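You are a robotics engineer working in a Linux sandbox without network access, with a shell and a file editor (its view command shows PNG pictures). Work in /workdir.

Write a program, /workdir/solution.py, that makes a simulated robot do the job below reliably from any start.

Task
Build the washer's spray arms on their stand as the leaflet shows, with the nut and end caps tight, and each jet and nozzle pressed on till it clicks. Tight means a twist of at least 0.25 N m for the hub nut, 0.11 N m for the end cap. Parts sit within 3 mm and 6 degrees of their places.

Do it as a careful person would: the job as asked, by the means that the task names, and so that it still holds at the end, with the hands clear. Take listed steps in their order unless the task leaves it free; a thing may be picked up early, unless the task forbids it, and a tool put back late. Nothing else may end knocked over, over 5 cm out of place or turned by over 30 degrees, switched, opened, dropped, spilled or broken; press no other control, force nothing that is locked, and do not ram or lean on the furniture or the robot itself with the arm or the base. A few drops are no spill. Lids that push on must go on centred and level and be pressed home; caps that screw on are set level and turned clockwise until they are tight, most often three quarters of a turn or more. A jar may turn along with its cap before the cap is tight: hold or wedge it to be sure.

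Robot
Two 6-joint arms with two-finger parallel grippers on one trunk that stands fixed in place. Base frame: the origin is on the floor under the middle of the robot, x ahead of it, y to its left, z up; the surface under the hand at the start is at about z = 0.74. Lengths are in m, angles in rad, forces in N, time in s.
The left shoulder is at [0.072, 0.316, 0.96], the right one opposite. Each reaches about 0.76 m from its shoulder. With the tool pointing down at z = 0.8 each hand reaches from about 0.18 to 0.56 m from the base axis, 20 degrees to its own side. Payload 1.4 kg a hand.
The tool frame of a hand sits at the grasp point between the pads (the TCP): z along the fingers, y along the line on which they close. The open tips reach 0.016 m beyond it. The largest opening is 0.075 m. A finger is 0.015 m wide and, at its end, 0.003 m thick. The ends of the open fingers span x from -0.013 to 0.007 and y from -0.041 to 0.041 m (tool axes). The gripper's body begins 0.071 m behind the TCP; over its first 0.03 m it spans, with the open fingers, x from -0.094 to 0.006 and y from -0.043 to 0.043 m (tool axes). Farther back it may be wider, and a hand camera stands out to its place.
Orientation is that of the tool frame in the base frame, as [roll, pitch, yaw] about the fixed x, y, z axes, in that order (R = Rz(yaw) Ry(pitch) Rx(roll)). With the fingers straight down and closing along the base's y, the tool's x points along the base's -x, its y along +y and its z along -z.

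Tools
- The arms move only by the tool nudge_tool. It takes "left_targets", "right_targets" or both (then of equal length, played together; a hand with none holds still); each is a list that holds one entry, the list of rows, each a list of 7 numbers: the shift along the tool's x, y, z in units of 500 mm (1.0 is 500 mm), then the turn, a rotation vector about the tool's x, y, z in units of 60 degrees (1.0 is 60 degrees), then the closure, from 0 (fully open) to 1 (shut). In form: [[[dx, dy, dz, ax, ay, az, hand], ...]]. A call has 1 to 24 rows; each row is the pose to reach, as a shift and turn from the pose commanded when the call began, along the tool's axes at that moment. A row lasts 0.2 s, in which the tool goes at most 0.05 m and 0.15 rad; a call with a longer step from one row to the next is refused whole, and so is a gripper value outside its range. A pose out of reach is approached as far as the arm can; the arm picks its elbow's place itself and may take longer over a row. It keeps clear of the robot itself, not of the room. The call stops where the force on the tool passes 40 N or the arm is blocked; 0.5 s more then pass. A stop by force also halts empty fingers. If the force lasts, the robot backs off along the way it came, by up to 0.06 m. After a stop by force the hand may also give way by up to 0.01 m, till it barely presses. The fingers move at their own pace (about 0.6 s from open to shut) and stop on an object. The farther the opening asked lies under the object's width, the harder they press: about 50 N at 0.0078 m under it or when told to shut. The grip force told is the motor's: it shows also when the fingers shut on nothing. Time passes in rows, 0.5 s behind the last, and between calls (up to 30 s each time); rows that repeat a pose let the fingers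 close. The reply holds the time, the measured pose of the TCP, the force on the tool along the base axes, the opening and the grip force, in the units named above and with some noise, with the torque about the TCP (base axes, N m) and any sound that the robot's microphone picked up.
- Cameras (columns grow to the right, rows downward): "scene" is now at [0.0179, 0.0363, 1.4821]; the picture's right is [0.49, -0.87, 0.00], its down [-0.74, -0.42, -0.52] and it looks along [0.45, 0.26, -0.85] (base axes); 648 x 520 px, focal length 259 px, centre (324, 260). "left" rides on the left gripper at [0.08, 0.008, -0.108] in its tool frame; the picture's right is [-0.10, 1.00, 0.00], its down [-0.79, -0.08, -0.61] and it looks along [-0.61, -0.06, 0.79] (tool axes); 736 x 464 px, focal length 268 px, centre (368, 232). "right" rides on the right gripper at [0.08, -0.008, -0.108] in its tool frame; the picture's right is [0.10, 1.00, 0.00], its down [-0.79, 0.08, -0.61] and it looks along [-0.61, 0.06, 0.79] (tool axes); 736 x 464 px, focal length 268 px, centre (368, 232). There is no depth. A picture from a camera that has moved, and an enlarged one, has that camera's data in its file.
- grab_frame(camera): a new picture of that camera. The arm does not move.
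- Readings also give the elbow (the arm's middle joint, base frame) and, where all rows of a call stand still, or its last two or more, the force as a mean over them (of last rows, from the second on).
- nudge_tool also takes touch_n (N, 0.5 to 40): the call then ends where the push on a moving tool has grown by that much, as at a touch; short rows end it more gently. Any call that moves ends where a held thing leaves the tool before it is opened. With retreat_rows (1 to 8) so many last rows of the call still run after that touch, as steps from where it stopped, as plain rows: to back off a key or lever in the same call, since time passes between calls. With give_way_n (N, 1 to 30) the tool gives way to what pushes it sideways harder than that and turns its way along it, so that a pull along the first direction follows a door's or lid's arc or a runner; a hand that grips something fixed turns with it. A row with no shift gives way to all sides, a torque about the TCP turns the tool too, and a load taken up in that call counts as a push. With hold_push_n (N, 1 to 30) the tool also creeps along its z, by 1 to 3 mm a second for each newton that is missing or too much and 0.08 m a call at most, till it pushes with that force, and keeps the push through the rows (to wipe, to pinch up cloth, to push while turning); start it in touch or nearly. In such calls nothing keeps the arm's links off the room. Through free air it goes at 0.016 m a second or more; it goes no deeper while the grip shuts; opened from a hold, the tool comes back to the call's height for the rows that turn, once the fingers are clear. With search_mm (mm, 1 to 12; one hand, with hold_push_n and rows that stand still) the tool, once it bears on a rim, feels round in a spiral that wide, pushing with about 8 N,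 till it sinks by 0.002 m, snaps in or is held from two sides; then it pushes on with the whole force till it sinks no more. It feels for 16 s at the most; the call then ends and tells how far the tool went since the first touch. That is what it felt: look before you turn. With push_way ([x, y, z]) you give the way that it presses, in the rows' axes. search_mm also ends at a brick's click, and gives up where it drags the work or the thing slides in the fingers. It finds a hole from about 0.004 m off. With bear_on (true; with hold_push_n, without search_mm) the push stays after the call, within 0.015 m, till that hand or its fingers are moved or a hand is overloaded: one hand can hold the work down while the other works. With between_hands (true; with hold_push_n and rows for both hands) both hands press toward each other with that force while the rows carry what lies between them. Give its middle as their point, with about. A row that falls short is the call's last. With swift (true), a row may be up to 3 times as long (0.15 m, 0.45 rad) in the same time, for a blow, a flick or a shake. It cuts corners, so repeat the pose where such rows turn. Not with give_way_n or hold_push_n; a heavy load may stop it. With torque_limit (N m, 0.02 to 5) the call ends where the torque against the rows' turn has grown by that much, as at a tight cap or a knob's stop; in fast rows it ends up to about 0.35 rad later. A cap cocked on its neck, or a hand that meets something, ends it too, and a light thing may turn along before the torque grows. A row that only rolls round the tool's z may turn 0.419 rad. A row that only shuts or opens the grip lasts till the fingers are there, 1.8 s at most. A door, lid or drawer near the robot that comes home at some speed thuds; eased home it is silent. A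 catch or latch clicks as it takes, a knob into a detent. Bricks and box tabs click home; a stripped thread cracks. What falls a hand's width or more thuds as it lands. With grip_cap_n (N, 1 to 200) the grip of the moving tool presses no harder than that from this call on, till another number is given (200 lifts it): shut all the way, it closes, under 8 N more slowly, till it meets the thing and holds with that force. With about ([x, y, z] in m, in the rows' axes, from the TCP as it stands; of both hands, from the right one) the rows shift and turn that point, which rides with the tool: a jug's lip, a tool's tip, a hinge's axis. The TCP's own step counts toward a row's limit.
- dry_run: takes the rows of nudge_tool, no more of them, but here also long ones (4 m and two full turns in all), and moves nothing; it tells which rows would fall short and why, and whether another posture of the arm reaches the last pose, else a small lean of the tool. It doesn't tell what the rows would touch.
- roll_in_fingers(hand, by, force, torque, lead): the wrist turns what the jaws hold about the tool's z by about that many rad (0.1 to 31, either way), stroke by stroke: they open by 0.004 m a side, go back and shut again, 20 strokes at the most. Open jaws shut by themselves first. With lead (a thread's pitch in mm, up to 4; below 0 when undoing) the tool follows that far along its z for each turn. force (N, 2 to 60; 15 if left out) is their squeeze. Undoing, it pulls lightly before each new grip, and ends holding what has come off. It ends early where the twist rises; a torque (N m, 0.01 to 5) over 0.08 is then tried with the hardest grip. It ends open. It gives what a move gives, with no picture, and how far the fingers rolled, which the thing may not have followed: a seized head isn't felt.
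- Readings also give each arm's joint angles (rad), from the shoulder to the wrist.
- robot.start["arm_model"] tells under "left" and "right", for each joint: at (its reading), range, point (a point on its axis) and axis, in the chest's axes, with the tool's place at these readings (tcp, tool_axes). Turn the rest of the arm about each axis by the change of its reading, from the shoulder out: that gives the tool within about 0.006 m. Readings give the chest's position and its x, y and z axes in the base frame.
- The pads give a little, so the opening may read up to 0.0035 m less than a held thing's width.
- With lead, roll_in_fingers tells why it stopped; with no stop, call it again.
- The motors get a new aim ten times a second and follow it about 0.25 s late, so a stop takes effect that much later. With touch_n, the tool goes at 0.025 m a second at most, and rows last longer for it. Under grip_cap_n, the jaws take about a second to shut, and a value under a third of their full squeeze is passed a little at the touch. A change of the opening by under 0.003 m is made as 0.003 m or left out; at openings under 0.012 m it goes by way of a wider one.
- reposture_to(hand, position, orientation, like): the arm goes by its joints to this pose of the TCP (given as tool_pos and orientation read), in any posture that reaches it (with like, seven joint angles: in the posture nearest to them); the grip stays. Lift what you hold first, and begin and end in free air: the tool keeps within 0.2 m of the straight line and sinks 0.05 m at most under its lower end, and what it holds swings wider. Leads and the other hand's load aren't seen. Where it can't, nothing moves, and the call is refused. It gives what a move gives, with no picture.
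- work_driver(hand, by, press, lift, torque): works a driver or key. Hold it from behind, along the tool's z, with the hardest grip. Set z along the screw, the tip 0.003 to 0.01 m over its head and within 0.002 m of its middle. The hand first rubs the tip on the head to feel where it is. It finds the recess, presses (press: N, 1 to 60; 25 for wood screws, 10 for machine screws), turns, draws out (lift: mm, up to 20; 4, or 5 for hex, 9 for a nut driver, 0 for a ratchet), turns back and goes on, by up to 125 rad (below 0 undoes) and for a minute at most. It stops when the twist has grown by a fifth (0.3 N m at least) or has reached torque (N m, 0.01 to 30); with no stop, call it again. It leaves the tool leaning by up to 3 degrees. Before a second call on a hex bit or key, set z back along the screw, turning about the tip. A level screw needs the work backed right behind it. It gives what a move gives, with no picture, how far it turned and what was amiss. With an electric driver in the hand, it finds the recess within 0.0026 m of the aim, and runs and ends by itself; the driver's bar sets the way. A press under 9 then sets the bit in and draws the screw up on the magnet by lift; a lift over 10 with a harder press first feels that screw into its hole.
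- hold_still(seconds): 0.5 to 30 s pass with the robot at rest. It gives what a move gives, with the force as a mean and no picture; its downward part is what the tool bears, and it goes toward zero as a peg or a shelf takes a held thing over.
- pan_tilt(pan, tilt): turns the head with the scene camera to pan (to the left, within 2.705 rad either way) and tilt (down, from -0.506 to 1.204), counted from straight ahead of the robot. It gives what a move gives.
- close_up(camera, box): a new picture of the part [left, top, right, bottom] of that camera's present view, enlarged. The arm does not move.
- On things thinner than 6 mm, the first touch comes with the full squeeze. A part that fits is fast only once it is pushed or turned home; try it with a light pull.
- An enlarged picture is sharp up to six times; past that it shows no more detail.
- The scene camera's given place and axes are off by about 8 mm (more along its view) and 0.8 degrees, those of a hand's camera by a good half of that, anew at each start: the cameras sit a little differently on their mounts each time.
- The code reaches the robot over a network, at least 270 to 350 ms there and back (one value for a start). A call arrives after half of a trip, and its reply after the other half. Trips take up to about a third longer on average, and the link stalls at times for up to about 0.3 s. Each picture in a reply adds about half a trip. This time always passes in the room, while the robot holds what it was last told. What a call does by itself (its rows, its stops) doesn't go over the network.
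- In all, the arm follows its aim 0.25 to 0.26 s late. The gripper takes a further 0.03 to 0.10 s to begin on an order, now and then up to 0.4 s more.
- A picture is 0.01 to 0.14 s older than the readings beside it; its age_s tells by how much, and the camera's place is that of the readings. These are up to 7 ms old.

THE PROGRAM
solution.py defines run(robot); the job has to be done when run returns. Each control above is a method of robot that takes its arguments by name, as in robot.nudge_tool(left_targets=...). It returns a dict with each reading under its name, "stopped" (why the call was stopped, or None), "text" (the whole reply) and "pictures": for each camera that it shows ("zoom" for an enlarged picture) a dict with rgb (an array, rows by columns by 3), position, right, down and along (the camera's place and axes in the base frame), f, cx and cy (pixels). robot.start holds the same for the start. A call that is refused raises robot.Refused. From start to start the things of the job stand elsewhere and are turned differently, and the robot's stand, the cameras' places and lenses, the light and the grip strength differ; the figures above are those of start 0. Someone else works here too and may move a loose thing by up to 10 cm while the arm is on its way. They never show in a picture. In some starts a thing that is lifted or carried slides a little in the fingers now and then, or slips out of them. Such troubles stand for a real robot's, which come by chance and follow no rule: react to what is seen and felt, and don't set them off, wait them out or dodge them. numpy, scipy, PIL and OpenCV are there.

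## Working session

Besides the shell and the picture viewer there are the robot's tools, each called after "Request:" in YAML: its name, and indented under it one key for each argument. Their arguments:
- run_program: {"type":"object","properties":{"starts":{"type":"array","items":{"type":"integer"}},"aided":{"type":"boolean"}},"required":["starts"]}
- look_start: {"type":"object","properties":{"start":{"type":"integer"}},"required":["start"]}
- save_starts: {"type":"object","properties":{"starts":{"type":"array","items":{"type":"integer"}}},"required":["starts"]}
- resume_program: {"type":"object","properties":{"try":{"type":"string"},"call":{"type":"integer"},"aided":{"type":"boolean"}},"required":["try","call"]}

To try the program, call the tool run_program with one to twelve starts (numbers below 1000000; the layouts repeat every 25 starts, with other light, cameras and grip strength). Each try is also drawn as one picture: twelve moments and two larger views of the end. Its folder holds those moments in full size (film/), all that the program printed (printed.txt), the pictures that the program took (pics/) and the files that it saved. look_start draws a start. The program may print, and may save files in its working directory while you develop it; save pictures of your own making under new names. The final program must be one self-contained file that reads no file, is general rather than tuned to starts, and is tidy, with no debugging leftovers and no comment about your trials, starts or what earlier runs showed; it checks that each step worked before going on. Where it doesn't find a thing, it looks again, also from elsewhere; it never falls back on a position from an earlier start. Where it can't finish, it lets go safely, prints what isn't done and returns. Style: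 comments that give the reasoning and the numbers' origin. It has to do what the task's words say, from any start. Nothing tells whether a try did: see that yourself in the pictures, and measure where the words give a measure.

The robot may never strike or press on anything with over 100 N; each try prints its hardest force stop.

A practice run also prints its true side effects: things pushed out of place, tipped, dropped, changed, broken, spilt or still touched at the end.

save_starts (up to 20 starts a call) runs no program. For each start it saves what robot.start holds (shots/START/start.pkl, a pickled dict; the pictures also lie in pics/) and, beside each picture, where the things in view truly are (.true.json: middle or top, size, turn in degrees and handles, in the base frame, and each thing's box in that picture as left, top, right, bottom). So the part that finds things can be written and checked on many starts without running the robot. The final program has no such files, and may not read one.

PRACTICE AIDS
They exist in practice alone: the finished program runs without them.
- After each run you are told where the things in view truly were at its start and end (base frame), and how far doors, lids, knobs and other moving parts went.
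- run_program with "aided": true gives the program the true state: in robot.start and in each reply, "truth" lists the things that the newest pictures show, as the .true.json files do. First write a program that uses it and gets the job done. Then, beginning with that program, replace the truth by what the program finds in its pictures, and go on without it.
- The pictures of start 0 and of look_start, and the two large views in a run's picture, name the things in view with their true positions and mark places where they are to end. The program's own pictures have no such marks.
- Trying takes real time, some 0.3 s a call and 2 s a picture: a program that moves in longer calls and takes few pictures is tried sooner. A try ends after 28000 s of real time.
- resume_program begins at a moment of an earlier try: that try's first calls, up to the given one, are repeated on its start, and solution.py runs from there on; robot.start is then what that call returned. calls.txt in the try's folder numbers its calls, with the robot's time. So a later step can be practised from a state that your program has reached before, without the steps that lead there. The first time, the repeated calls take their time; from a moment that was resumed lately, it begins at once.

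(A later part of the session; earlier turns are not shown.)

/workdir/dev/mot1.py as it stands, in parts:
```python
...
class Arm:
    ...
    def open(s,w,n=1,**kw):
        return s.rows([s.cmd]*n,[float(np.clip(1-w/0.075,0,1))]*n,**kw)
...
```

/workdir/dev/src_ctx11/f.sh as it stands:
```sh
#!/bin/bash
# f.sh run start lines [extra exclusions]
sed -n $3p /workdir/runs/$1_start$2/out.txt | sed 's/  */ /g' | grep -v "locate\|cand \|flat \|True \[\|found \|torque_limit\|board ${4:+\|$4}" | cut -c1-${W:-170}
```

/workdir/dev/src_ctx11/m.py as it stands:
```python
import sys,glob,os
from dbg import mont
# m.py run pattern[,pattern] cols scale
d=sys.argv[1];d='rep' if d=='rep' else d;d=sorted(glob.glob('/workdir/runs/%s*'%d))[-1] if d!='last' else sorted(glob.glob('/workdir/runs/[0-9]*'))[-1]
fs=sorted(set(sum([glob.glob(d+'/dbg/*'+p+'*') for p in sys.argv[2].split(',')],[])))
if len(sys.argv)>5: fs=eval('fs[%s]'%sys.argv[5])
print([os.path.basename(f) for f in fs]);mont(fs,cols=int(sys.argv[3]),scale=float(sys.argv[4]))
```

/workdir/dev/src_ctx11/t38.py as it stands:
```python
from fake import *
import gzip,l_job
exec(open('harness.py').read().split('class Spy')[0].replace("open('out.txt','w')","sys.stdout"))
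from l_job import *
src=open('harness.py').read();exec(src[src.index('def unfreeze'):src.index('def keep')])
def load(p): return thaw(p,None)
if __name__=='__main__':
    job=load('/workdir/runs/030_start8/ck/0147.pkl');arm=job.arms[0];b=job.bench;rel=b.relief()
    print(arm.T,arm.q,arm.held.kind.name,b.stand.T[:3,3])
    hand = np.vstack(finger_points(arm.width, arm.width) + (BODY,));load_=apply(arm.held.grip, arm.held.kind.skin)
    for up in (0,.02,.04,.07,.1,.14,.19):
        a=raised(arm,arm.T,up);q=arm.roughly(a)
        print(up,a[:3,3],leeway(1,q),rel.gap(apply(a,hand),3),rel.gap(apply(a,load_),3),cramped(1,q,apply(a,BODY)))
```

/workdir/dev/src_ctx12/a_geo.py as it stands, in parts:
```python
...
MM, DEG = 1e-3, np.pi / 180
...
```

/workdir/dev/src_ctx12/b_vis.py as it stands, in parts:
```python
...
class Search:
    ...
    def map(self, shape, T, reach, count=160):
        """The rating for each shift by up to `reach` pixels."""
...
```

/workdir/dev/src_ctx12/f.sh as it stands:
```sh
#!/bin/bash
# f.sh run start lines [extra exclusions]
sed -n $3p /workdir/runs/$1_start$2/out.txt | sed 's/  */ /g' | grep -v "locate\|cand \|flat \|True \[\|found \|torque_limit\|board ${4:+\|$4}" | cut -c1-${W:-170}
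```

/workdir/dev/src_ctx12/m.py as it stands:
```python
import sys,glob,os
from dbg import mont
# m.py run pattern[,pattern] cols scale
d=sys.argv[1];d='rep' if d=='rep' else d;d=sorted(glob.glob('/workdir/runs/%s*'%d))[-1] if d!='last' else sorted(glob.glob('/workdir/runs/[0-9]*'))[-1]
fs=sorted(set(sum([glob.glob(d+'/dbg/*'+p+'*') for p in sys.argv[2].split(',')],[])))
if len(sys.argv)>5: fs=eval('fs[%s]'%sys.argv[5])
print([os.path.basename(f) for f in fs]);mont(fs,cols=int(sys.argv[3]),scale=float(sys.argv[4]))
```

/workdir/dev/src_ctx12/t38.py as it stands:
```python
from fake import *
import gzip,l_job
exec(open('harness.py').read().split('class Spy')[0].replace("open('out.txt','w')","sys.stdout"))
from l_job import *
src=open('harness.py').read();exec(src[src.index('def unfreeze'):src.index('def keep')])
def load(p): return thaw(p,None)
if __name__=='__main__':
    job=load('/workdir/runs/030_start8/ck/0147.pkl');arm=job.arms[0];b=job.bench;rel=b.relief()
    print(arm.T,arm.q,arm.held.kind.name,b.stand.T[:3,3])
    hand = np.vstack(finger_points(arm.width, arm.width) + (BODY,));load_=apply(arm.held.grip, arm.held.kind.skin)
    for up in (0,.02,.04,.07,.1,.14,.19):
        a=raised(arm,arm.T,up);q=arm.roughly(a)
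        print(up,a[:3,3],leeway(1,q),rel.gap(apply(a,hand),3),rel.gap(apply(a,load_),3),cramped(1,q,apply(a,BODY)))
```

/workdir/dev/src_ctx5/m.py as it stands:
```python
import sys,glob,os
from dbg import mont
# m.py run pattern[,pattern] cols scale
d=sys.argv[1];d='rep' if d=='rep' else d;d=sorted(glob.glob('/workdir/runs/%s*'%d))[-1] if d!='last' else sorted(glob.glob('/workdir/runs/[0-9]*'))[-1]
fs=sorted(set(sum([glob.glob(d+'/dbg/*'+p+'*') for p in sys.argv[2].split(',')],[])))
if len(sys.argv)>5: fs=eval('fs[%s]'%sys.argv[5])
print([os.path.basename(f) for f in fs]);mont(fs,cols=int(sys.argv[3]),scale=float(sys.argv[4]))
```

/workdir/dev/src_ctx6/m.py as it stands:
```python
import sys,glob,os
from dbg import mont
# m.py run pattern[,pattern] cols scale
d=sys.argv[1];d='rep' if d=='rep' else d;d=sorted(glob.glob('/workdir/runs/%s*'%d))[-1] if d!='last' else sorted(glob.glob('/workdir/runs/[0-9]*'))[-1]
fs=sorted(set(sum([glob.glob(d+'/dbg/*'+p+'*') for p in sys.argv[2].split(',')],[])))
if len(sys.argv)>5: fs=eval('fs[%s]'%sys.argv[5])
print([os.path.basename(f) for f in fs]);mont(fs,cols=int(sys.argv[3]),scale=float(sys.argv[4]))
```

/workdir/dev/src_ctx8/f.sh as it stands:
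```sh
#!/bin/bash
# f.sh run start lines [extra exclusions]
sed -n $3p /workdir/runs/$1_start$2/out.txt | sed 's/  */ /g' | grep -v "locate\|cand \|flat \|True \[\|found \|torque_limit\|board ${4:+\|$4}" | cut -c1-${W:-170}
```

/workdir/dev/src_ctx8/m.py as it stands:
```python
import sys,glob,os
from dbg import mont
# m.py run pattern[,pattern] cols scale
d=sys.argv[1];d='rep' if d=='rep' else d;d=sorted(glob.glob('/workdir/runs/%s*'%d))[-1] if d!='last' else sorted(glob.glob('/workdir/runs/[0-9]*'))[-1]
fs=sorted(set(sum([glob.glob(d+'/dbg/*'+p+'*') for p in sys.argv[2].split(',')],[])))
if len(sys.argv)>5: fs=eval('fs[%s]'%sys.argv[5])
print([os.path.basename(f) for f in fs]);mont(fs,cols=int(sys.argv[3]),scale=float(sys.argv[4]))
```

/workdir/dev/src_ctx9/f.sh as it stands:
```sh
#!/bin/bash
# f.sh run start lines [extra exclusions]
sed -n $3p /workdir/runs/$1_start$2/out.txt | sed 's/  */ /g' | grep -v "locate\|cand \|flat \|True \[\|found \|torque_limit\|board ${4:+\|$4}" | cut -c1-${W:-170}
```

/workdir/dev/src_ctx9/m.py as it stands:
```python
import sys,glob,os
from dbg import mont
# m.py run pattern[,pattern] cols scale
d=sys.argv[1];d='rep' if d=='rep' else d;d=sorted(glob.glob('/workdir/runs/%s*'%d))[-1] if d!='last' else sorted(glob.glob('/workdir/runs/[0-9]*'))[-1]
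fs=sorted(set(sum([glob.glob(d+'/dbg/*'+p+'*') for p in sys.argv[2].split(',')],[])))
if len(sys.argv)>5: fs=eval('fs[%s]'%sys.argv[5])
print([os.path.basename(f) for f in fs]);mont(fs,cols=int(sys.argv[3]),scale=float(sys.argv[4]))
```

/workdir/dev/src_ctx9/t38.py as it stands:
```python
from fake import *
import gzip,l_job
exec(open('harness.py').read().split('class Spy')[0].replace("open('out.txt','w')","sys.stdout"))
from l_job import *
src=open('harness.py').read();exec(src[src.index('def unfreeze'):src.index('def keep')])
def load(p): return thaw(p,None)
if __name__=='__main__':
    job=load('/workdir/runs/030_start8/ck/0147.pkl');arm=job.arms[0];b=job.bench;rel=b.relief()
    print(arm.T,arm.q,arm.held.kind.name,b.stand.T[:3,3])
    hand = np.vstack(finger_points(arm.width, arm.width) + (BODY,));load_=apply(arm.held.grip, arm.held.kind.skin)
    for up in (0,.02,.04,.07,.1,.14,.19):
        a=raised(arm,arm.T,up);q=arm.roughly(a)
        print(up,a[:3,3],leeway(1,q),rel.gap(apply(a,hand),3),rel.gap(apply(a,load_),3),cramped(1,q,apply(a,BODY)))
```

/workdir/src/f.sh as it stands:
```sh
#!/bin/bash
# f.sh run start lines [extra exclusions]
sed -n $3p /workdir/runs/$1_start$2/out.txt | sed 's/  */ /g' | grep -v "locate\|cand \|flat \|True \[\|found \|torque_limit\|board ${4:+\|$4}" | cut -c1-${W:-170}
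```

```bash
cd /workdir/src; grep -n "SETBACK\|---- seat" /workdir/runs/037_start27/out.txt | cut -c1-150; n=$(grep -n "seat 7" /workdir/runs/037_start27/out.txt | cut -d: -f1); W=200 ./f.sh 037 27 "$n,$((n+130))"
```

```text
246:---- seat 0 bearing ring
274:---- seat 1 wash arm
297:---- seat 2 spacer
330:---- seat 3 rinse arm
369:---- seat 4 thrust washer
400:---- seat 5 hub nut
468:---- seat 6 end cap
501:SETBACK the fingers missed the end cap [('fill', 2494), ('tighten', 2049), ('stroke', 2017)]
547:SETBACK the end cap does not sit right [('fill', 2494), ('tighten', 2039), ('check', 1983)]
653:---- seat 7 end cap
829:SETBACK the end cap is not where it was [('fill', 2489), ('fetch', 2428), ('inspect', 1573)]
1115:SETBACK found no end cap [('fill', 2486)]
1170:SETBACK the end cap is not where it was [('fill', 2489), ('fetch', 2428), ('inspect', 1573)]
1342:SETBACK the end cap is not where it was [('fill', 2489), ('fetch', 2428), ('inspect', 1573)]
1612:SETBACK found no end cap [('fill', 2486)]
1665:SETBACK the end cap is not where it was [('fill', 2489), ('fetch', 2428), ('inspect', 1573)]
1720:SETBACK the end cap is not where it was [('fill', 2489), ('fetch', 2428), ('inspect', 1573)]
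---- seat 7 end cap
 search [ 0.5663 -0.203 0.755 ] right 642
 search [0.5479 0.4323 0.755 ] left 550
 search [0.6427 0.4147 0.755 ] left 506
 search [ 0.4329 -0.2557 0.755 ] right 436
 search [0.4176 0.4046 0.755 ] left 378
 search [0.4526 0.4708 0.755 ] left 363
 search [ 0.4985 -0.3084 0.755 ] right 337
 search [ 0.6779 -0.1307 0.755 ] right 297
 search [0.7632 0.3721 0.755 ] left 278
 search [ 0.3067 -0.2768 0.755 ] right 217
 search [0.2866 0.3704 0.755 ] left 168
 search [ 0.3482 -0.2965 0.755 ] right 163
 search [0.4441 0.0441 0.755 ] left 118
 search [ 0.4027 -0.0253 0.755 ] right 108
 search [0.5307 0.1694 0.755 ] left 106
 search [0.4888 0.1665 0.755 ] left 103
 search [0.3029 0.4528 0.755 ] left 87
 search [ 0.7192 -0.4335 0.755 ] right 70
```

```bash
cd /workdir/src; W=260 ./f.sh 037 27 "468,560"; ls /workdir/runs/037_start27/dbg | sed -n '/_inspect_end/,$p' | head -50 | tr '\n' ' '
```

```text
---- seat 6 end cap
 inspect end cap 0.92 [1.3 0.7 2.1] [-0.0061 -0.0011 1. ] ground 0.742
 plan end cap 3.7 left tilts [5, 5] roomy 1 1 to None
 hover end cap 0.93 [ 0. 0.9 1.9 0.5 -0.2 0.1]
 settle [ 5.7 2.8 0. 0.9 -1.5 0. ] [ 0. 0. -1.03 0. 0. -1.18]
 settle [-2.9 -2.3 0. 0.6 -0.8 0. ] [0. 0. 0. 0. 1.83 8.1 ]
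 settle [-0.2 -1.5 0. 1.4 -0.5 0. ] [-0.61 0. 0. 0. 0. 2.52]
 settled [ 0. -1. 0. 1.2 -0.7 0. ] high 10.1
 dip 10.1 -> [0.6 1.2 0.9] [-3.3, -1.4, 2.9]
 shut 0.0267 52.7 [ 0.4 1.7 0.6 -1.3 0.5 -10.8]
 grip end cap 0.9 0.87 change [-0.5 0.2 0.4 0.2 0.1 0.1] middle [ 0.7 0.2 12.4] width 0.0267
 guide [0.62] [0.88] [-1.9 -0.1 -1.4 -0.3 0. -1.1] sd [0.1 0.1 0.2 0.1 0.2 0.1]
 grip end cap 0.82 0.9 change [-0. -0. -0.1 -0. 0. 0. ] middle [ 0.7 0.2 12.3] width 0.0267
 settle [ 2.2 -1.6 0. -0.8 -0.8 0. ] [ 0. 0. 0. 0. -0.35 -3.63]
 settled [-0.1 -0.3 0. -1. -0.5 0. ] high 6.9
 guide [0.63] [0.85] [-1. -1. 0.8 0.1 0.1 -0.2] sd [0.1 0.1 0.2 0.1 0.2 0.1]
 settle [-1. -1.4 0. -0.9 -0.4 0. ] [0. 0. 0. 0. 0.53 0. ]
 settle [-0.3 -0.8 0. -0.7 -0.6 0. ] [ 0. 0. 0. 0. 0. -0.64]
 settled [-0.6 -0.2 0. -0.7 -0.5 0. ] high 7.1
 dip 16.1 -> [0.1 0.4 5.4] [-3.4, 2.4, 2.7]
 dip 5.4 -> [0. 0.5 4.9] [-8.7, 5.9, 4.1]
 entered [0. 0.5 4.9] [-8.7, 5.9, 4.1] 0.0267
 tighten right 230
 guide [0.65] [0.84] [ 0.3 -1.8 -1. -0.2 0.3 -0.1] sd [0.1 0.1 0.1 0.1 0.2 0. ]
 mounted end cap 0.81 0.74 [-0.3 0.5 7.6 -0.4 -0.3 -0. ] [0.32 0.43 0.48 0.56 0.56 0.57 0.52 0.71 0.81 0.81 0.82 0.8 0.6 0.41 0.35 0.31 0.25]
 dip -4.0 -> [-0.3 -1.3 -2.7] [3.8, 4.4, -2.7]
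 settled [-0.3 0.7 0. -0. 0. 0. ] high -2.7
 [463 nudge_tool 1006s] {} ['heard: thud']
 dip -3.9 -> [0.8 0.3 1. ] [2.9, 2.2, -2.2]
 settled [-0.6 -0.1 0. 0.2 0.2 0. ] high 1.0
SETBACK the fingers missed the end cap [('fill', 2494), ('tighten', 2049), ('stroke', 2017)]
=== checkpoint setback call 466 t 1011
 truth [('arm stand', [0.369, 0.159, 0.802], 0), ('bearing ring', [0.369, 0.158, 0.784], 0), ('wash arm', [0.369, 0.159, 0.804], 0), ('arm spacer', [0.37, 0.159, 0.818], 0), ('rinse arm', [0.369, 0.159, 0.838], 0), ('thrust washer', [0.369, 0.16, 0.843], 0)]
 tighten right 230
 guide [0.64] [0.84] [ 0.4 -1.5 0.8 -0.4 0.2 0.2] sd [0.1 0.1 0.2 0.1 0.4 0. ]
 mounted end cap 0.11 0.36 [-0.1 0. -0.3 -0.3 -0.2 -0. ] [ 0.15 0.14 0.13 0.21 0.16 0.14 0.09 0.08 0.06 0.03 -0.04 -0.07 -0.06 -0.06 -0.07 -0.07 -0.12]
SETBACK the end cap does not sit right [('fill', 2494), ('tighten', 2039), ('check', 1983)]
=== checkpoint setback call 482 t 1035
 truth [('arm stand', [0.369, 0.159, 0.802], 0), ('bearing ring', [0.369, 0.158, 0.784], 0), ('wash arm', [0.369, 0.159, 0.804], 0), ('arm spacer', [0.37, 0.159, 0.818], 0), ('rinse arm', [0.369, 0.159, 0.838], 0), ('thrust washer', [0.369, 0.16, 0.843], 0)]
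0423_158_inspect_end_cap_0.92.jpg 0426_160_hover_end_cap_0.93.jpg 0434_162_grip_end_cap_0.90.jpg 0437_164_seat_0.88.jpg 0437_166_seat_0.88.jpg 0438_168_grip_end_cap_0.82.jpg 0442_170_seat_0.85.jpg 0442_172_seat_0.85.jpg 0455_174_seat_0.84.jpg 0455_176_seat_0.84.jpg 0455_178_mounted_end_cap_0.81.jpg 0477_180_bench.jpg 0482_181_seat_0.84.jpg 0482_183_seat_0.84.jpg 0482_185_mounted_end_cap_0.11.jpg 0491_187_bench.jpg 0495_188_seat_0.93.jpg 0495_190_seat_0.93.jpg 0495_192_mounted_end_cap_0.15.jpg 0497_194_inspect_end_cap_0.92.jpg 0500_196_hover_end_cap_0.91.jpg 0506_198_grip_end_cap_0.84.jpg 0510_200_seat_0.90.jpg 0510_202_seat_0.90.jpg 0511_204_grip_end_cap_0.81.jpg 0515_206_seat_0.79.jpg 0515_208_seat_0.79.jpg 0527_210_seat_0.85.jpg 0527_212_seat_0.85.jpg 0527_214_mounted_end_cap_0.81.jpg 0586_216_bench.jpg 0590_217_bench.jpg 0592_218_bench.jpg 0596_219_bench.jpg 0600_220_bench.jpg 0602_221_bench.jpg 0606_222_bench.jpg 0608_223_bench.jpg 0612_224_bench.jpg 0616_225_bench.jpg 0620_226_bench.jpg 0624_227_bench.jpg 0628_228_bench.jpg 0632_229_bench.jpg 0636_230_bench.jpg 0638_231_bench.jpg 0640_232_bench.jpg 0644_233_bench.jpg 0648_234_bench.jpg 0652_235_bench.jpg 
```

```bash
cd /workdir/src; cat > t67.py <<'EOF'
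from t38 import *
L=pickle.load(open('/workdir/runs/%s/log.pkl'%sys.argv[1],'rb'));a,b=map(int,sys.argv[2:4]);h=sys.argv[4]
for n,name,kw,r in L:
    if a<=n<=b:
        t=kw.get(h+'_targets')
        print(n,name,r.get('time_s'),'rows',t and len(t[0]),'cl',t and round(t[0][-1][-1],2),np.round(r.get(h+'_tool_pos',0),4),np.round(np.array(r.get(h+'_orientation',0))/DEG,1),r.get(h+'_grip_width'),r.get(h+'_force'),r.get('stopped'),[l for l in r['text'].split('\n') if 'heard' in l],[(t['centre'],t['tilt']) for t in r.get('truth') or [] if sys.argv[5] in t['name']] if name in('grab_frame','close_up') else '')
EOF
python t67.py 037_start27 445 468 right cap | cut -c1-260; python m.py 037_start27 '0442_172,0455_17,0482_183' 3 0.6
```

```text
445 nudge_tool 962.9 rows None cl None [ 0.3156 -0.3045  1.3611] [-139.2   89.1 -140.4] 0.0545 [-1.3, 0.4, -0.5] None [] 
446 nudge_tool 964.5 rows None cl None [ 0.3156 -0.3045  1.3611] [-139.2   89.1 -140.4] 0.0545 [-0.8, 0.3, 0.1] None [] 
447 nudge_tool 966.0 rows None cl None [ 0.3156 -0.3045  1.3611] [-139.2   89.1 -140.4] 0.0545 [-0.2, 1.0, 0.1] None [] 
448 nudge_tool 967.3 rows None cl None [ 0.3156 -0.3045  1.3611] [-139.2   89.1 -140.4] 0.0545 [-0.2, -0.6, 0.0] None [] 
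449 nudge_tool 969.0 rows None cl None [ 0.3156 -0.3045  1.3611] [-139.2   89.1 -140.4] 0.0545 [-0.2, -0.8, 0.3] None [] 
450 nudge_tool 970.6 rows 1 cl 0.39 [ 0.3156 -0.3045  1.3611] [-139.4   89.1 -140.6] 0.0465 [0.8, 0.5, 0.4] None [] 
451 nudge_tool 975.2 rows None cl None [ 0.3154 -0.3043  1.3609] [-139.5   89.1 -140.6] 0.0465 [0.0, -0.4, -0.8] None [] 
452 reposture_to 976.2 rows None cl None [ 0.3154 -0.3043  1.3609] [-139.5   89.2 -140.7] 0.0465 [-0.2, 0.2, 0.6] None [] 
453 nudge_tool 981.4 rows 21 cl 0.39 [0.3995 0.015  0.8846] [ 177.3    2.8 -138.2] 0.0465 [-9.1, -8.9, -2.3] None [] 
454 close_up None rows None cl None 0 0.0 None None None [] [([0.416, 0.015, 0.824], 0), ([0.475, 0.47, 0.757], 0)]
455 close_up None rows None cl None 0 0.0 None None None [] [([0.416, 0.015, 0.824], 0), ([0.475, 0.47, 0.757], 0)]
456 nudge_tool 985.1 rows 6 cl 0.39 [0.4151 0.0191 0.8439] [ 177.8    3.4 -138.7] 0.0465 [8.2, 8.9, 0.9] None [] 
457 nudge_tool 988.8 rows 14 cl 0.39 [0.4102 0.0151 0.8382] [-177.2    2.6  -49.6] 0.0465 [6.4, 5.8, -1.3] None [] 
458 nudge_tool 990.4 rows 4 cl 0.39 [0.4104 0.0148 0.8395] [-177.1    2.6  -49.5] 0.0465 [3.8, 4.4, -2.7] None [] 
459 nudge_tool 991.7 rows 1 cl 1.0 [0.4119 0.0167 0.8394] [-176.5    2.7  -49.4] 0.0267 [4.6, 4.6, -0.3] None [] 
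460 nudge_tool 997.8 rows 24 cl 1.0 [0.4145 0.0174 0.8446] [177.3  -1.4 142.3] 0.0267 [8.0, 8.3, 2.5] None [] 
461 nudge_tool 999.0 rows 2 cl 1.0 [0.4166 0.0188 0.8456] [176.9  -2.4 133.4] 0.0267 [8.7, 6.4, 0.7] None [] 
462 nudge_tool 1000.3 rows 1 cl 0.39 [0.4199 0.0184 0.8457] [176.4  -2.4 132.8] 0.0455 [6.6, 4.6, -0.5] None [] 
463 nudge_tool 1006.2 rows 24 cl 0.39 [0.4093 0.0163 0.8372] [-177.4    2.7  -57.8] 0.0455 [7.5, 7.3, -0.6] None ['heard: thud'] 
464 nudge_tool 1007.6 rows 3 cl 0.39 [0.4111 0.0162 0.8374] [-177.1    2.3  -49.3] 0.0455 [9.0, 8.6, -1.0] None [] 
465 nudge_tool 1009.3 rows 4 cl 0.39 [0.4114 0.0163 0.8423] [-176.6    2.3  -49.3] 0.0455 [2.9, 2.2, -2.2] None [] 
466 nudge_tool 1010.7 rows 1 cl 1.0 [0.4115 0.0165 0.8426] [-176.5    2.3  -49.2] 0.0 [6.0, 6.2, -2.0] None [] 
467 reposture_to 1011.9 rows None cl None [0.4112 0.0159 0.8416] [-176.6    2.4  -49.3] 0.0 [0.0, 0.1, -0.4] None [] 
468 nudge_tool 1013.2 rows 1 cl 0.79 [0.4113 0.0157 0.8416] [-176.7    2.4  -49.3] 0.0158 [-0.2, -0.3, 0.4] None [] 
['0442_172_seat_0.85.jpg', '0455_174_seat_0.84.jpg', '0455_176_seat_0.84.jpg', '0455_178_mounted_end_cap_0.81.jpg', '0482_183_seat_0.84.jpg']
```

View /workdir/pics/a.png

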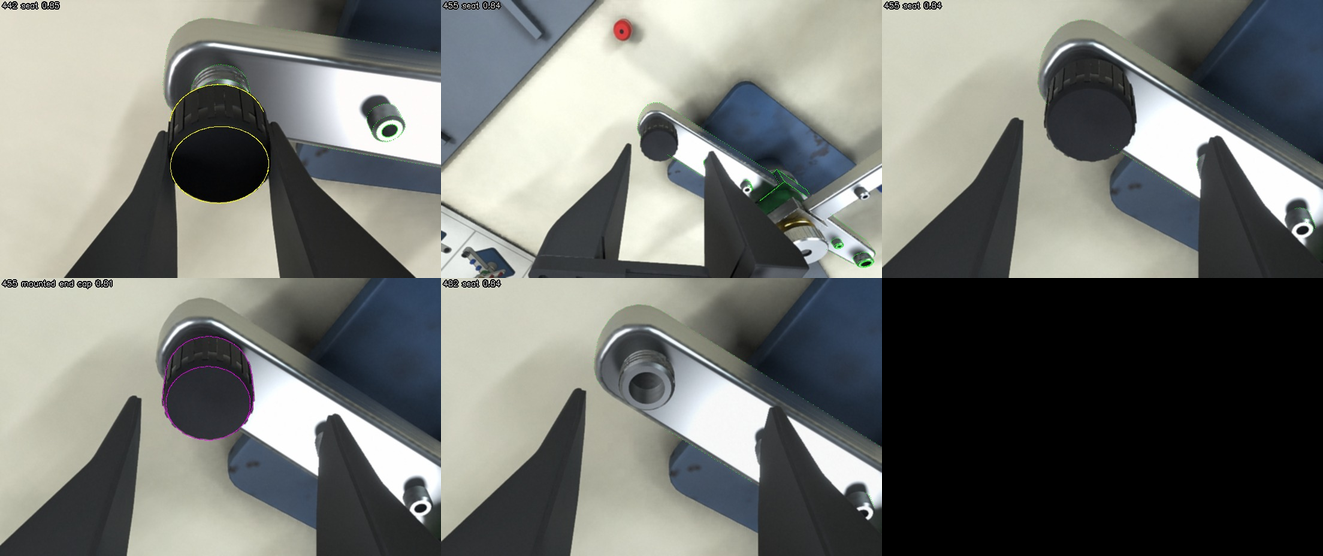

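```bash
cd /workdir/runs; sed -n 494,503p 037_start27/out.txt | sed 's/  */ /g' | cut -c1-200; echo; for d in 03[567]_start*; do awk '/tighten/{t=$2" "$3; f=1} /---- seat/{k=$4$5} /mounted/{m=$0} /stroke/&&f{f=0; gsub(/  */," "); print "'$d'",k,t,$0}' $d/out.txt; done | cut -c1-150 | sed 's/stroke//; s/_start/ /' | awk '{print}' | head -80
```

```text
 mounted end cap 0.81 0.74 [-0.3 0.5 7.6 -0.4 -0.3 -0. ] [0.32 0.43 0.48 0.56 0.56 0.57 0.52 0.71 0.81 0.81 0.82 0.8 0.6 0.41 0.35 0.31 0.25]
 dip -4.0 -> [-0.3 -1.3 -2.7] [3.8, 4.4, -2.7]
 settled [-0.3 0.7 0. -0. 0. 0. ] high -2.7
 stroke 177 True [-2.4 0.4 0.3] [8.7, 6.4, 0.7] [-0.16, 0.08, 0.11] 0.0267
 [463 nudge_tool 1006s] {} ['heard: thud']
 dip -3.9 -> [0.8 0.3 1. ] [2.9, 2.2, -2.2]
 settled [-0.6 -0.1 0. 0.2 0.2 0. ] high 1.0
SETBACK the fingers missed the end cap [('fill', 2494), ('tighten', 2049), ('stroke', 2017)]
=== checkpoint setback call 466 t 1011
 truth [('arm stand', [0.369, 0.159, 0.802], 0), ('bearing ring', [0.369, 0.158, 0.784], 0), ('wash arm', [0.369, 0.159, 0.804], 0), ('arm spacer', [0.37, 0.159, 0.818], 0), ('rinse arm', [0.369, 0.15

035 11 hubnut left 235   177 True [ 1. -0. -0.1] [4.3, -4.1, 0.1] [-0.22, -0.18, 0.1] 0.0369
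035 11 endcap right 235   177 True [ 2.1 1.5 -0.2] [4.8, 2.9, -0.4] [0.22, -0.21, 0.09] 0.0268
035 11 endcap left 230   177 True [ 1.4 0.3 -2. ] [5.9, -0.4, -0.3] [-0.12, -0.03, 0.12] 0.0268
035 12 hubnut right 230   177 True [ 1.5 1. -1.2] [6.1, 2.4, 1.2] [0.01, -0.33, 0.08] 0.0371
035 12 endcap right 230   177 True [3. 0.4 1.2] [8.0, 0.0, -0.5] [-0.09, -0.11, 0.11] 0.0265
035 12 endcap left 230   177 True [ 1.6 -0.9 -2.1] [3.7, -6.4, 0.3] [-0.18, -0.31, 0.09] 0.0265
035 15 hubnut left 235   176 True [ 1.5 0.5 -0.7] [5.1, -2.0, 0.4] [-0.14, -0.44, 0.12] 0.037
035 15 endcap left 235   177 True [ 2. -1.2 -1. ] [4.8, -4.7, 0.0] [-0.14, 0.08, 0.13] 0.0264
035 15 endcap left 230   177 True [ 1.6 -0.5 1.4] [8.9, -0.3, 0.7] [-0.05, 0.2, 0.08] 0.0267
035 16 hubnut left 230   176 True [ 1.2 0.7 -0.9] [5.8, -3.1, -0.2] [-0.16, -0.23, 0.16] 0.0367
035 16 endcap left 230   177 True [ 1.3 -0.8 -1.7] [4.4, -6.6, 0.0] [-0.04, 0.15, 0.08] 0.027
035 16 endcap left 230   178 True [ 2. 1. -1.4] [8.8, -0.5, -0.4] [-0.07, 0.3, 0.15] 0.0265
035 7 hubnut right 235   177 True [ 1.5 0.4 -1.6] [6.4, 2.6, -0.4] [0.07, -0.05, 0.07] 0.0368
035 7 endcap right 240   178 True [ 2.7 0.4 -0.3] [4.8, -1.6, 1.2] [0.06, 0.01, 0.13] 0.0268
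035 7 endcap right 230   178 True [ 1.8 1.9 -0.4] [8.6, 6.8, 1.0] [-0.11, 0.23, 0.1] 0.0268
035 9 hubnut left 235   177 True [ 1. -0.9 -1.1] [5.8, -2.2, 1.0] [-0.13, 0.16, 0.14] 0.037
035 9 endcap left 230   177 True [ 1.2 -0.6 -0.4] [9.1, -6.4, 0.2] [0.03, 0.35, 0.12] 0.0267
035 9 endcap left 240   177 True [ 1.9 -0.2 -0.6] [5.8, 0.8, 0.3] [-0.19, 0.12, 0.09] 0.0266
036 10 hubnut left 235   178 True [ 1.4 0.4 -1.1] [7.0, -2.2, 0.1] [-0.01, 0.21, 0.13] 0.0369
036 10 endcap left 155   146 True [ 0.8 -0.9 -0.4] [4.8, -5.1, 1.6] [0.09, -0.11, 0.16] 0.0268
036 10 endcap left 230   177 True [ 1.6 -1. -2.3] [8.3, -0.2, 0.4] [0.11, -0.02, 0.1] 0.0266
036 17 hubnut left 230   177 True [ 0.9 -0.6 -1.7] [6.8, -3.6, -0.4] [0.12, -0.03, 0.1] 0.0369
036 17 endcap left 170   161 True [ 1.4 -1.4 -1.2] [4.0, -3.7, -0.9] [0.0, -0.07, 0.1] 0.0265
036 17 endcap left 230   177 True [ 1.7 -0.1 -0.5] [7.6, -1.2, 0.3] [0.19, -0.18, 0.12] 0.0268
036 18 hubnut left 235   177 True [ 0.9 0.4 -1.7] [8.3, -4.3, 0.2] [0.17, 0.29, 0.15] 0.037
036 18 endcap right 150   141 True [ 1.3 1.5 -2.4] [2.8, 5.6, -0.1] [-0.26, -0.01, 0.12] 0.0267
036 18 endcap left 230   177 True [ 2.6 0.2 -2.2] [8.6, -2.5, 0.1] [-0.08, -0.06, 0.11] 0.0267
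036 19 hubnut left 235   177 True [ 1. -0.2 0.1] [5.2, -2.1, -0.2] [-0.19, -0.4, 0.1] 0.0371
036 19 endcap left 170   161 True [ 0.8 -2.8 -1. ] [3.5, -6.8, -0.1] [0.05, -0.06, 0.07] 0.0265
036 19 endcap left 230   177 True [ 2.2 -0.3 -1. ] [7.9, -2.0, 0.3] [-0.02, -0.29, 0.11] 0.0269
036 31 hubnut left 235   176 True [ 1.4 -1. -1.7] [6.9, 1.5, -0.1] [0.07, -0.2, 0.1] 0.0366
036 31 endcap left 230   177 True [ 3.1 0.3 -1.6] [9.1, -0.3, -0.6] [-0.1, -0.04, 0.07] 0.0266
036 31 endcap left 235   178 True [ 2.1 1.3 -1. ] [6.1, 5.0, 0.0] [-0.09, 0.07, 0.09] 0.0266
036 33 hubnut right 235   177 True [ 2.6 -0. -1.2] [5.0, 3.0, 1.5] [-0.01, 0.06, 0.16] 0.0371
036 33 endcap right 235   177 True [ 1.9 -1.8 -1.5] [5.1, -0.6, 0.8] [0.1, 0.09, 0.1] 0.0266
036 33 endcap left 230   177 True [ 2.3 -1.2 1. ] [8.5, -7.2, 0.0] [0.02, 0.15, 0.07] 0.0266
036 39 hubnut left 230   177 True [ 1.1 -0.7 -0.7] [5.7, -2.2, 0.6] [-0.18, -0.56, 0.14] 0.0368
037 25 hubnut left 230   177 True [ 2. -0. 1.7] [5.5, -2.7, 1.2] [-0.07, -0.03, 0.11] 0.0369
037 25 endcap left 230   177 True [ 2.9 -0. -1.6] [6.6, -3.9, -0.6] [-0.21, -0.07, 0.11] 0.0266
037 25 endcap left 240   178 True [ 1.4 0.5 -1.6] [5.9, 3.0, -0.1] [0.08, 0.25, 0.1] 0.0266
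037 26 hubnut left 230   177 True [ 0.8 -1.6 0.2] [5.7, -5.0, 0.7] [-0.07, -0.24, 0.07] 0.0369
037 26 endcap right 230   177 True [1.6 0.1 0.9] [8.5, 4.5, -0.8] [-0.07, 0.0, 0.09] 0.0268
037 26 endcap left 235   177 True [ 2.1 -0.4 -1.4] [6.0, -0.9, -0.4] [-0.07, 0.0, 0.09] 0.0268
037 27 hubnut left 235   177 True [ 1.2 -0.6 -0.2] [4.2, -2.6, 0.9] [-0.06, -0.34, 0.1] 0.037
037 27 endcap right 230   177 True [-2.4 0.4 0.3] [8.7, 6.4, 0.7] [-0.16, 0.08, 0.11] 0.0267
037 27 endcap the fingers SETBACK the fingers missed the end cap [('fill', 2494), ('tighten', 2049), ('', 2017)]
037 27 endcap right 230   177 True [-1.8 2.8 1.5] [8.3, 6.6, 1.7] [-0.29, -0.02, 0.12] 0.0267
037 28 hubnut left 230   177 True [ 1. -0.5 -2. ] [7.6, -4.2, -0.1] [-0.07, -0.14, 0.11] 0.0369
037 28 endcap left 230   177 True [ 1.5 -2.1 -3.4] [7.3, -9.4, 0.3] [-0.03, 0.0, 0.09] 0.0267
037 28 endcap left 235   177 True [ 2.7 -0.1 -1.1] [5.9, -1.1, -0.4] [-0.1, -0.08, 0.08] 0.0267
037 29 hubnut left 235   177 True [ 0. -0.6 -1.4] [4.5, -4.0, 1.1] [-0.08, -0.18, 0.11] 0.0371
037 29 endcap left 170   161 True [ 1. -2.5 -1.3] [4.8, -6.3, -0.5] [0.1, 0.0, 0.12] 0.0268
037 29 endcap left 230   178 True [ 2.5 -0.5 0.6] [9.3, -1.5, 0.3] [0.01, 0.07, 0.11] 0.0268
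037 31 hubnut left 235   177 True [ 1.3 -0.5 -1.1] [5.9, 2.4, 0.2] [0.06, -0.2, 0.12] 0.037
037 31 endcap left 230   177 True [ 2.8 2. -1.1] [10.1, -0.1, 0.8] [-0.1, 0.02, 0.09] 0.0266
037 31 endcap left 235   177 True [ 1.1 3.2 -1.3] [4.5, 4.3, 0.1] [0.07, -0.12, 0.1] 0.027
037 39 hubnut left 230   177 True [ 0.8 -1.1 -0.8] [6.0, -1.3, 0.5] [-0.02, -0.03, 0.12] 0.0372
037 39 endcap left 160   151 True [ 0.9 -1.2 -1.1] [2.9, -4.6, -0.1] [0.21, -0.39, 0.08] 0.0268
037 39 endcap left 230   177 True [ 2.6 -0.8 -2.6] [10.2, -1.9, 0.5] [0.0, -0.24, 0.12] 0.0264
037 6 hubnut left 235   177 True [ 0.1 0.9 -1.7] [4.4, 0.9, -0.6] [0.1, -0.48, 0.1] 0.0372
037 6 endcap left 230   177 True [ 2.5 -0.6 -3. ] [7.3, -0.3, -1.5] [0.19, -0.44, 0.11] 0.0266
037 6 endcap left 235   178 True [ 2.6 0.4 -1.2] [4.1, 4.8, -0.6] [0.13, -0.05, 0.07] 0.0268
```

```bash
cd /workdir/runs/037_start27; ls film | head -20; cat > /tmp/q.py <<'EOF'
import pickle
L=pickle.load(open('log.pkl','rb'))
last=None
for n,name,kw,r in L:
    if 440<n<500 and r.get('truth'):
        c=[(t['centre'],t['tilt'],t['yaw']) for t in r['truth'] if 'cap' in t['name']]
        if c!=last: print(n,name,c)
        last=c
EOF
python /tmp/q.py
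```

```text
00_0s.png
01_72s.png
02_168s.png
03_261s.png
04_412s.png
05_631s.png
06_971s.png
07_1158s.png
08_1435s.png
09_1764s.png
10_2273s.png
11_2413s.png
441 close_up [([0.419, 0.015, 0.834], 0, -106.0), ([0.475, 0.47, 0.757], 0, -90.0)]
443 nudge_tool [([0.418, 0.014, 0.834], 0, -106.0), ([0.475, 0.47, 0.757], 0, -90.0)]
444 nudge_tool [([0.418, 0.014, 0.834], 0, -105.0), ([0.475, 0.47, 0.757], 0, -90.0)]
445 nudge_tool [([0.416, 0.015, 0.824], 0, -106.0), ([0.475, 0.47, 0.757], 0, -90.0)]
459 nudge_tool [([0.416, 0.015, 0.825], 0, -106.0), ([0.475, 0.47, 0.757], 0, -90.0)]
460 nudge_tool [([0.414, 0.01, 0.828], 0, 86.0), ([0.475, 0.47, 0.757], 0, -90.0)]
461 nudge_tool [([0.416, 0.011, 0.828], 0, 77.0), ([0.475, 0.47, 0.757], 0, -90.0)]
462 nudge_tool [([-0.097, 0.088, 0.55], 59, 66.0), ([0.475, 0.47, 0.757], 0, -90.0)]
463 nudge_tool [([-0.314, -1.313, 0.01], 0, 133.0), ([0.475, 0.47, 0.757], 0, -90.0)]
```

```bash
cd /workdir/src; n=$(grep -n "seat 15" /workdir/runs/037_start29/out.txt | cut -d: -f1); W=200 ./f.sh 037 29 "$n,\$" "settle\|search\|dip" | head -70; cd ../runs/037_start29; cat > /tmp/q.py <<'EOF'
import pickle
L=pickle.load(open('log.pkl','rb'))
last=None
for n,name,kw,r in L:
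    if r.get('truth'):
        c=[(t['centre'],t['tilt'],t['yaw']) for t in r['truth'] if 'nozzle' in t['name'] and t['centre'][0]>.6]
        if c and c!=last: print(n,name,c);last=c
EOF
python /tmp/q.py; cd ../../src;  python m.py 037_start29 '_001_bench' 1 0.7
```

```text
---- seat 15 nozzle
 inspect nozzle 0.8 [-1.3 4.9 -1.8] [-0.3061 0.9506 0.0521] ground 0.7383
 blocker None
 rake -0.6 right [-49.9 3. 0. ] tilt 54 [ 0.1958 -0.9806 -0. ]
 hover nozzle 0.66 [-1.8 -5.3 0.8 0.4 0.1 -2.4]
 other way round 0.35
 raked [-49.6 0.9 -12.5 -0.3 0.6 0.1]
 inspect nozzle 0.8 [15.8 -0.5 -1.1] [-0.247 0.9687 0.0254] ground 0.7391
 blocker None
 rake -0.7 right [-49.9 3.2 0. ] tilt 54 [ 0.1926 -0.9813 -0. ]
 hover nozzle 0.66 [-0.4 -0.4 1.2 0.6 -0.2 -2. ]
 other way round 0.32
 raked [-51.6 0.6 -11.8 -0.4 0.6 -0.2]
 inspect nozzle 0.8 [16.7 -2.2 -1.1] [-0.2555 0.9659 0.0417] ground 0.7391
 blocker None
 rake -0.7 right [-49.9 3.1 0. ] tilt 54 [-0.5767 -0.1134 -0.809 ]
 hover nozzle 0.83 [-2.1 0.4 -0.4 0.9 0.3 -2.8]
 raked [-50. 1.5 -10.4 0. 0.3 -0.1]
 inspect nozzle 0.78 [18.6 -0.7 0.7] [-0.2547 0.9661 0.0412] ground 0.7401
 blocker None
 rake -0.7 right [-49.9 3. 0. ] tilt 54 [ 0.1957 -0.9807 -0. ]
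 hover nozzle 0.67 [ 2. 0.6 0.4 0.6 0.3 -2.6]
 other way round 0.39
 raked [-50.7 2.6 -9.2 -0.2 0.3 -0. ]
 inspect nozzle 0.82 [18.4 -1.7 -0.7] [-0.2644 0.9629 0.054 ] ground 0.7391
 blocker None
 rake -0.7 right [-49.9 3. 0. ] tilt 54 [-0.5764 -0.1151 -0.809 ]
 hover nozzle 0.82 [-2.5 -0.8 -0.7 1.3 0.3 -3.3]
 raked [-51. 1.7 -8.2 -0. 0.2 0. ]
 inspect nozzle 0.58 [20.8 -4.1 9.6] [0.2742 0.2133 0.9377] ground 0.7456
 inspect nozzle 0.52 [30.5 -1.2 4.9] [0.256 0.2401 0.9364] ground 0.7409
SETBACK the nozzle is not where it was [('fill', 2489), ('fetch', 2428), ('inspect', 1573)]
=== checkpoint setback call 905 t 1960
 truth [('arm stand', [0.366, 0.119, 0.802], 0), ('bearing ring', [0.365, 0.12, 0.784], 0), ('wash arm', [0.366, 0.119, 0.804], 0), ('arm spacer', [0.366, 0.118, 0.818], 0), ('rinse arm', [0.366, 0.11
 inspect nozzle 0.81 [0.1 0.7 0.3] [-0.1752 0.9845 0.0041] ground 0.7413
 blocker None
 rake 3.7 right [-33. 37.6 0. ] tilt 54 [ 0.1847 -0.9828 -0. ]
 hover nozzle 0.73 [-0.2 -0.1 -0.6 0.5 0.2 0.8]
 raked [-32.8 35.9 -10.5 -0.3 0.4 -0.1]
 inspect nozzle 0.48 [ 2.7 -16.1 3.8] [0.4219 0.0808 0.9031] ground 0.7393
 inspect nozzle 0.83 [ 8.9 -16.1 3.6] [-0.239 0.9703 0.0368] ground 0.7427
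 blocker None
 rake 0.5 right [-49.9 3.2 0. ] tilt 54 [ 0.192 -0.9814 -0. ]
 hover nozzle 0.74 [ 0.6 0.8 -0.4 0.5 -0.1 -2.8]
 raked [-49.1 1.8 -8. -0.3 0.1 -0.2]
 inspect nozzle 0.81 [16.4 -2.5 1.1] [-0.1805 0.9835 0.0097] ground 0.7406
 blocker None
 rake -0.6 right [-49.9 3.2 0. ] tilt 54 [ 0.1926 -0.9813 -0. ]
 hover nozzle 0.73 [1.1 0.4 1.1 0.5 0.4 0.3]
 raked [-50. 2.2 -8.4 -0.1 0.1 -0.2]
 inspect nozzle 0.78 [29.8 0. 0.1] [-0.1432 0.9896 0.0115] ground 0.7406
 blocker None
SETBACK no hand can get at the nozzle [('fill', 2489), ('fetch', 2432), ('get_at', 2416), ('rake', 1761)]
=== checkpoint setback call 945 t 2051
 truth [('arm stand', [0.366, 0.119, 0.802], 0), ('bearing ring', [0.365, 0.12, 0.784], 0), ('wash arm', [0.366, 0.119, 0.804], 0), ('arm spacer', [0.366, 0.118, 0.818], 0), ('rinse arm', [0.366, 0.11
 guide [0.67] [0.84] [ 2.2 -2.1 -1.1 -0. 0.3 -0.1] sd [0.2 0.2 0.3 0.2 0.2 0.1]
 mounted nozzle 0.1 0.15 [ 0.1 -0.1 0.3 0.3 -0.1 -0. ] [ 0.04 0.05 0.08 0.11 0.11 0.07 -0.01 -0.02 0.05 0.07 0.06 0.06 0.01 -0.03 -0.01 -0.01 -0.03]
=== checkpoint setback call 1066 t 2374
 truth [('arm stand', [0.366, 0.119, 0.802], 0), ('bearing ring', [0.365, 0.12, 0.784], 0), ('wash arm', [0.366, 0.119, 0.804], 0), ('arm spacer', [0.366, 0.118, 0.818], 0), ('rinse arm', [0.366, 0.11
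 inspect nozzle 0.79 [ 0.3 0.1 -0.5] [-0.1394 0.9902 0.0061] ground 0.7414
 blocker None
SETBACK no hand can get at the nozzle [('fill', 2489), ('fetch', 2432), ('get_at', 2416), ('rake', 1761)]
=== checkpoint setback call 1078 t 2395
 truth [('arm stand', [0.366, 0.119, 0.802], 0), ('wash arm', [0.366, 0.119, 0.804], 0), ('arm spacer', [0.366, 0.118, 0.818], 0), ('rinse arm', [0.366, 0.119, 0.838], 0), ('hub nut', [0.366, 0.119, 0
 inspect nozzle 0.79 [0.1 0.8 1.4] [-0.1385 0.9904 0.0051] ground 0.7414
 blocker None
SETBACK no hand can get at the nozzle [('fill', 2489), ('fetch', 2432), ('get_at', 2416), ('rake', 1761)]
=== checkpoint setback call 1090 t 2416
 truth [('arm stand', [0.366, 0.119, 0.802], 0), ('wash arm', [0.366, 0.119, 0.804], 0), ('arm spacer', [0.366, 0.118, 0.818], 0), ('rinse arm', [0.366, 0.119, 0.838], 0), ('hub nut', [0.366, 0.119, 0
 inspect nozzle 0.79 [-0.3 0.5 0.4] [-0.1434 0.9897 0.0033] ground 0.7414
967 grab_frame [([0.731, -0.068, 0.748], 90, -173.0)]
['0011_001_bench.jpg']
```

View /workdir/pics/a.png

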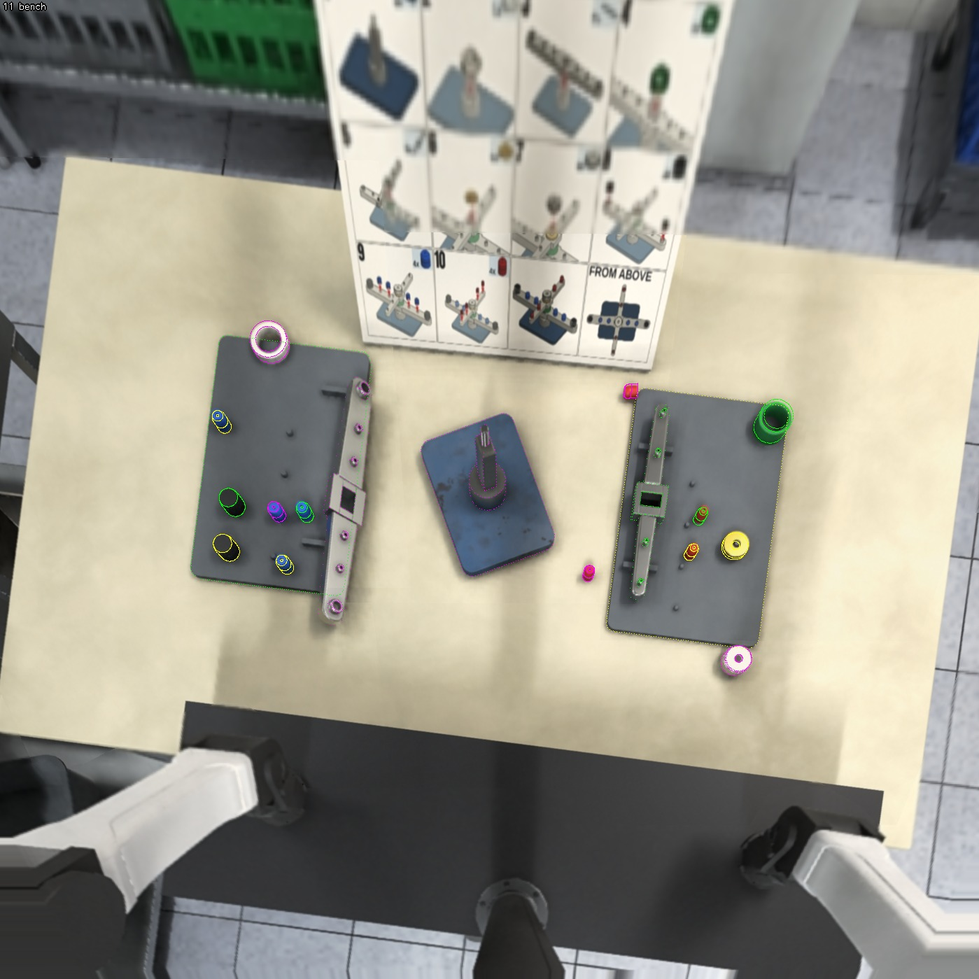

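```bash
cd /workdir/src; ls /workdir/runs/037_start29/dbg | awk -F_ '$1>835 && $1<946' | tr '\n' ' '; python m.py 037_start29 '08[456]*_inspect_noz,08[456]*_hover_noz,09[234]*_inspect_noz,09[234]*_hover_noz' 4 0.42; python t67.py 037_start29 848 866 right nozzle | cut -c1-140
```

```text
0842_321_grip_nozzle_0.75.jpg 0845_323_seat_0.92.jpg 0845_325_seat_0.92.jpg 0846_327_grip_nozzle_0.77.jpg 0849_329_seat_0.89.jpg 0849_331_seat_0.89.jpg 0860_333_inspect_nozzle_0.80.jpg 0863_335_hover_nozzle_0.66.jpg 0868_337_inspect_nozzle_0.80.jpg 0871_339_hover_nozzle_0.66.jpg 0877_341_inspect_nozzle_0.80.jpg 0880_343_hover_nozzle_0.83.jpg 0886_345_inspect_nozzle_0.78.jpg 0889_347_hover_nozzle_0.67.jpg 0895_349_inspect_nozzle_0.82.jpg 0898_351_hover_nozzle_0.82.jpg 0903_353_inspect_nozzle_0.58.jpg 0905_355_inspect_nozzle_0.52.jpg 0915_357_bench.jpg 0918_358_inspect_nozzle_0.81.jpg 0921_360_hover_nozzle_0.73.jpg 0927_362_inspect_nozzle_0.48.jpg 0929_364_inspect_nozzle_0.83.jpg 0932_366_hover_nozzle_0.74.jpg 0937_368_inspect_nozzle_0.81.jpg 0940_370_hover_nozzle_0.73.jpg 0945_372_inspect_nozzle_0.78.jpg ['0860_333_inspect_nozzle_0.80.jpg', '0863_335_hover_nozzle_0.66.jpg', '0868_337_inspect_nozzle_0.80.jpg', '0921_360_hover_nozzle_0.73.jpg', '0927_362_inspect_nozzle_0.48.jpg', '0929_364_inspect_nozzle_0.83.jpg', '0932_366_hover_nozzle_0.74.jpg', '0937_368_inspect_nozzle_0.81.jpg', '0940_370_hover_nozzle_0.73.jpg', '0945_372_inspect_nozzle_0.78.jpg']
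848 close_up None rows None cl None 0 0.0 None None None [] [([0.445, 0.031, 0.851], 1), ([0.407, 0.072, 0.851], 3), ([0.325, 0.167, 0.868],
849 close_up None rows None cl None 0 0.0 None None None [] [([0.445, 0.031, 0.851], 1), ([0.407, 0.072, 0.851], 3), ([0.325, 0.167, 0.868],
850 nudge_tool 1830.0 rows 8 cl 1.0 [0.3234 0.1568 0.8749] [ 178.7   22.4 -121. ] 0.0137 [-3.0, -2.9, 3.2] None [] 
851 nudge_tool 1831.9 rows 5 cl 1.0 [0.3233 0.157  0.8734] [ 178.7   22.3 -121. ] 0.0137 [-7.7, -13.0, 1.9] None [] 
852 nudge_tool 1833.8 rows 5 cl 1.0 [0.323  0.1564 0.8728] [ 178.8   22.1 -120.9] 0.0137 [-3.8, -6.2, 6.6] None [] 
853 nudge_tool 1835.7 rows 5 cl 1.0 [0.3227 0.1562 0.8714] [ 179.    22.  -120.8] 0.0137 [-0.9, -1.6, 11.3] None [] 
854 nudge_tool 1837.7 rows 5 cl 1.0 [0.3216 0.1564 0.8692] [ 179.    21.8 -120.7] 0.0137 [-2.3, -2.1, 14.8] None [] 
855 nudge_tool 1839.6 rows 5 cl 1.0 [0.3213 0.1556 0.8639] [ 179.    21.5 -120.6] 0.0137 [0.9, 0.8, 20.5] None ['heard: snap'] 
856 nudge_tool 1842.2 rows 8 cl 1.0 [0.3223 0.1577 0.8686] [ 178.8   22.3 -120.9] 0.0137 [3.2, 6.8, 2.6] None [] 
857 nudge_tool 1843.9 rows 1 cl 0.56 [0.3228 0.1576 0.8688] [ 178.8   22.4 -120.9] 0.0326 [-0.2, 0.0, 0.1] None [] 
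858 nudge_tool 1845.6 rows 4 cl 0.56 [0.3254 0.1565 0.9074] [ 179.    22.3 -120.8] 0.0326 [-5.7, -8.8, -3.0] None [] 
859 nudge_tool 1850.2 rows 17 cl 0.56 [ 0.6577 -0.0992  0.8416] [ 179.5   44.5 -163.3] 0.0326 [-0.3, -0.9, 2.7] None [] 
860 close_up None rows None cl None 0 0.0 None None None [] [([0.444, 0.03, 0.851], 1), ([0.407, 0.072, 0.851], 3), ([0.325, 0.165, 0.851], 
861 nudge_tool 1853.2 rows 1 cl 1.0 [ 0.6576 -0.0992  0.8408] [ 179.5   44.4 -163.3] 0.0 [-2.7, -1.5, 3.6] None [] 
862 nudge_tool 1858.0 rows 19 cl 1.0 [ 0.6686 -0.0797  0.8004] [-126.3    0.5  -79.4] 0.0 [-0.1, -0.1, 3.7] None [] 
863 close_up None rows None cl None 0 0.0 None None None [] [([0.444, 0.03, 0.851], 1), ([0.407, 0.072, 0.851], 3), ([0.325, 0.165, 0.851], 
864 nudge_tool 1861.0 rows 7 cl 1.0 [ 0.7119 -0.0764  0.7758] [-125.7    0.9  -79.3] 0.0 [-11.1, -3.9, 2.9] None [] 
865 nudge_tool 1865.4 rows 17 cl 1.0 [ 0.6583 -0.0742  0.7537] [-127.4    0.3  -79.4] 0.0 [10.6, 4.8, -5.8] None [] 
866 nudge_tool 1867.3 rows 5 cl 1.0 [ 0.6559 -0.0796  0.7882] [-128.1    0.   -79.6] 0.0 [8.4, 4.3, -4.7] None [] 
```

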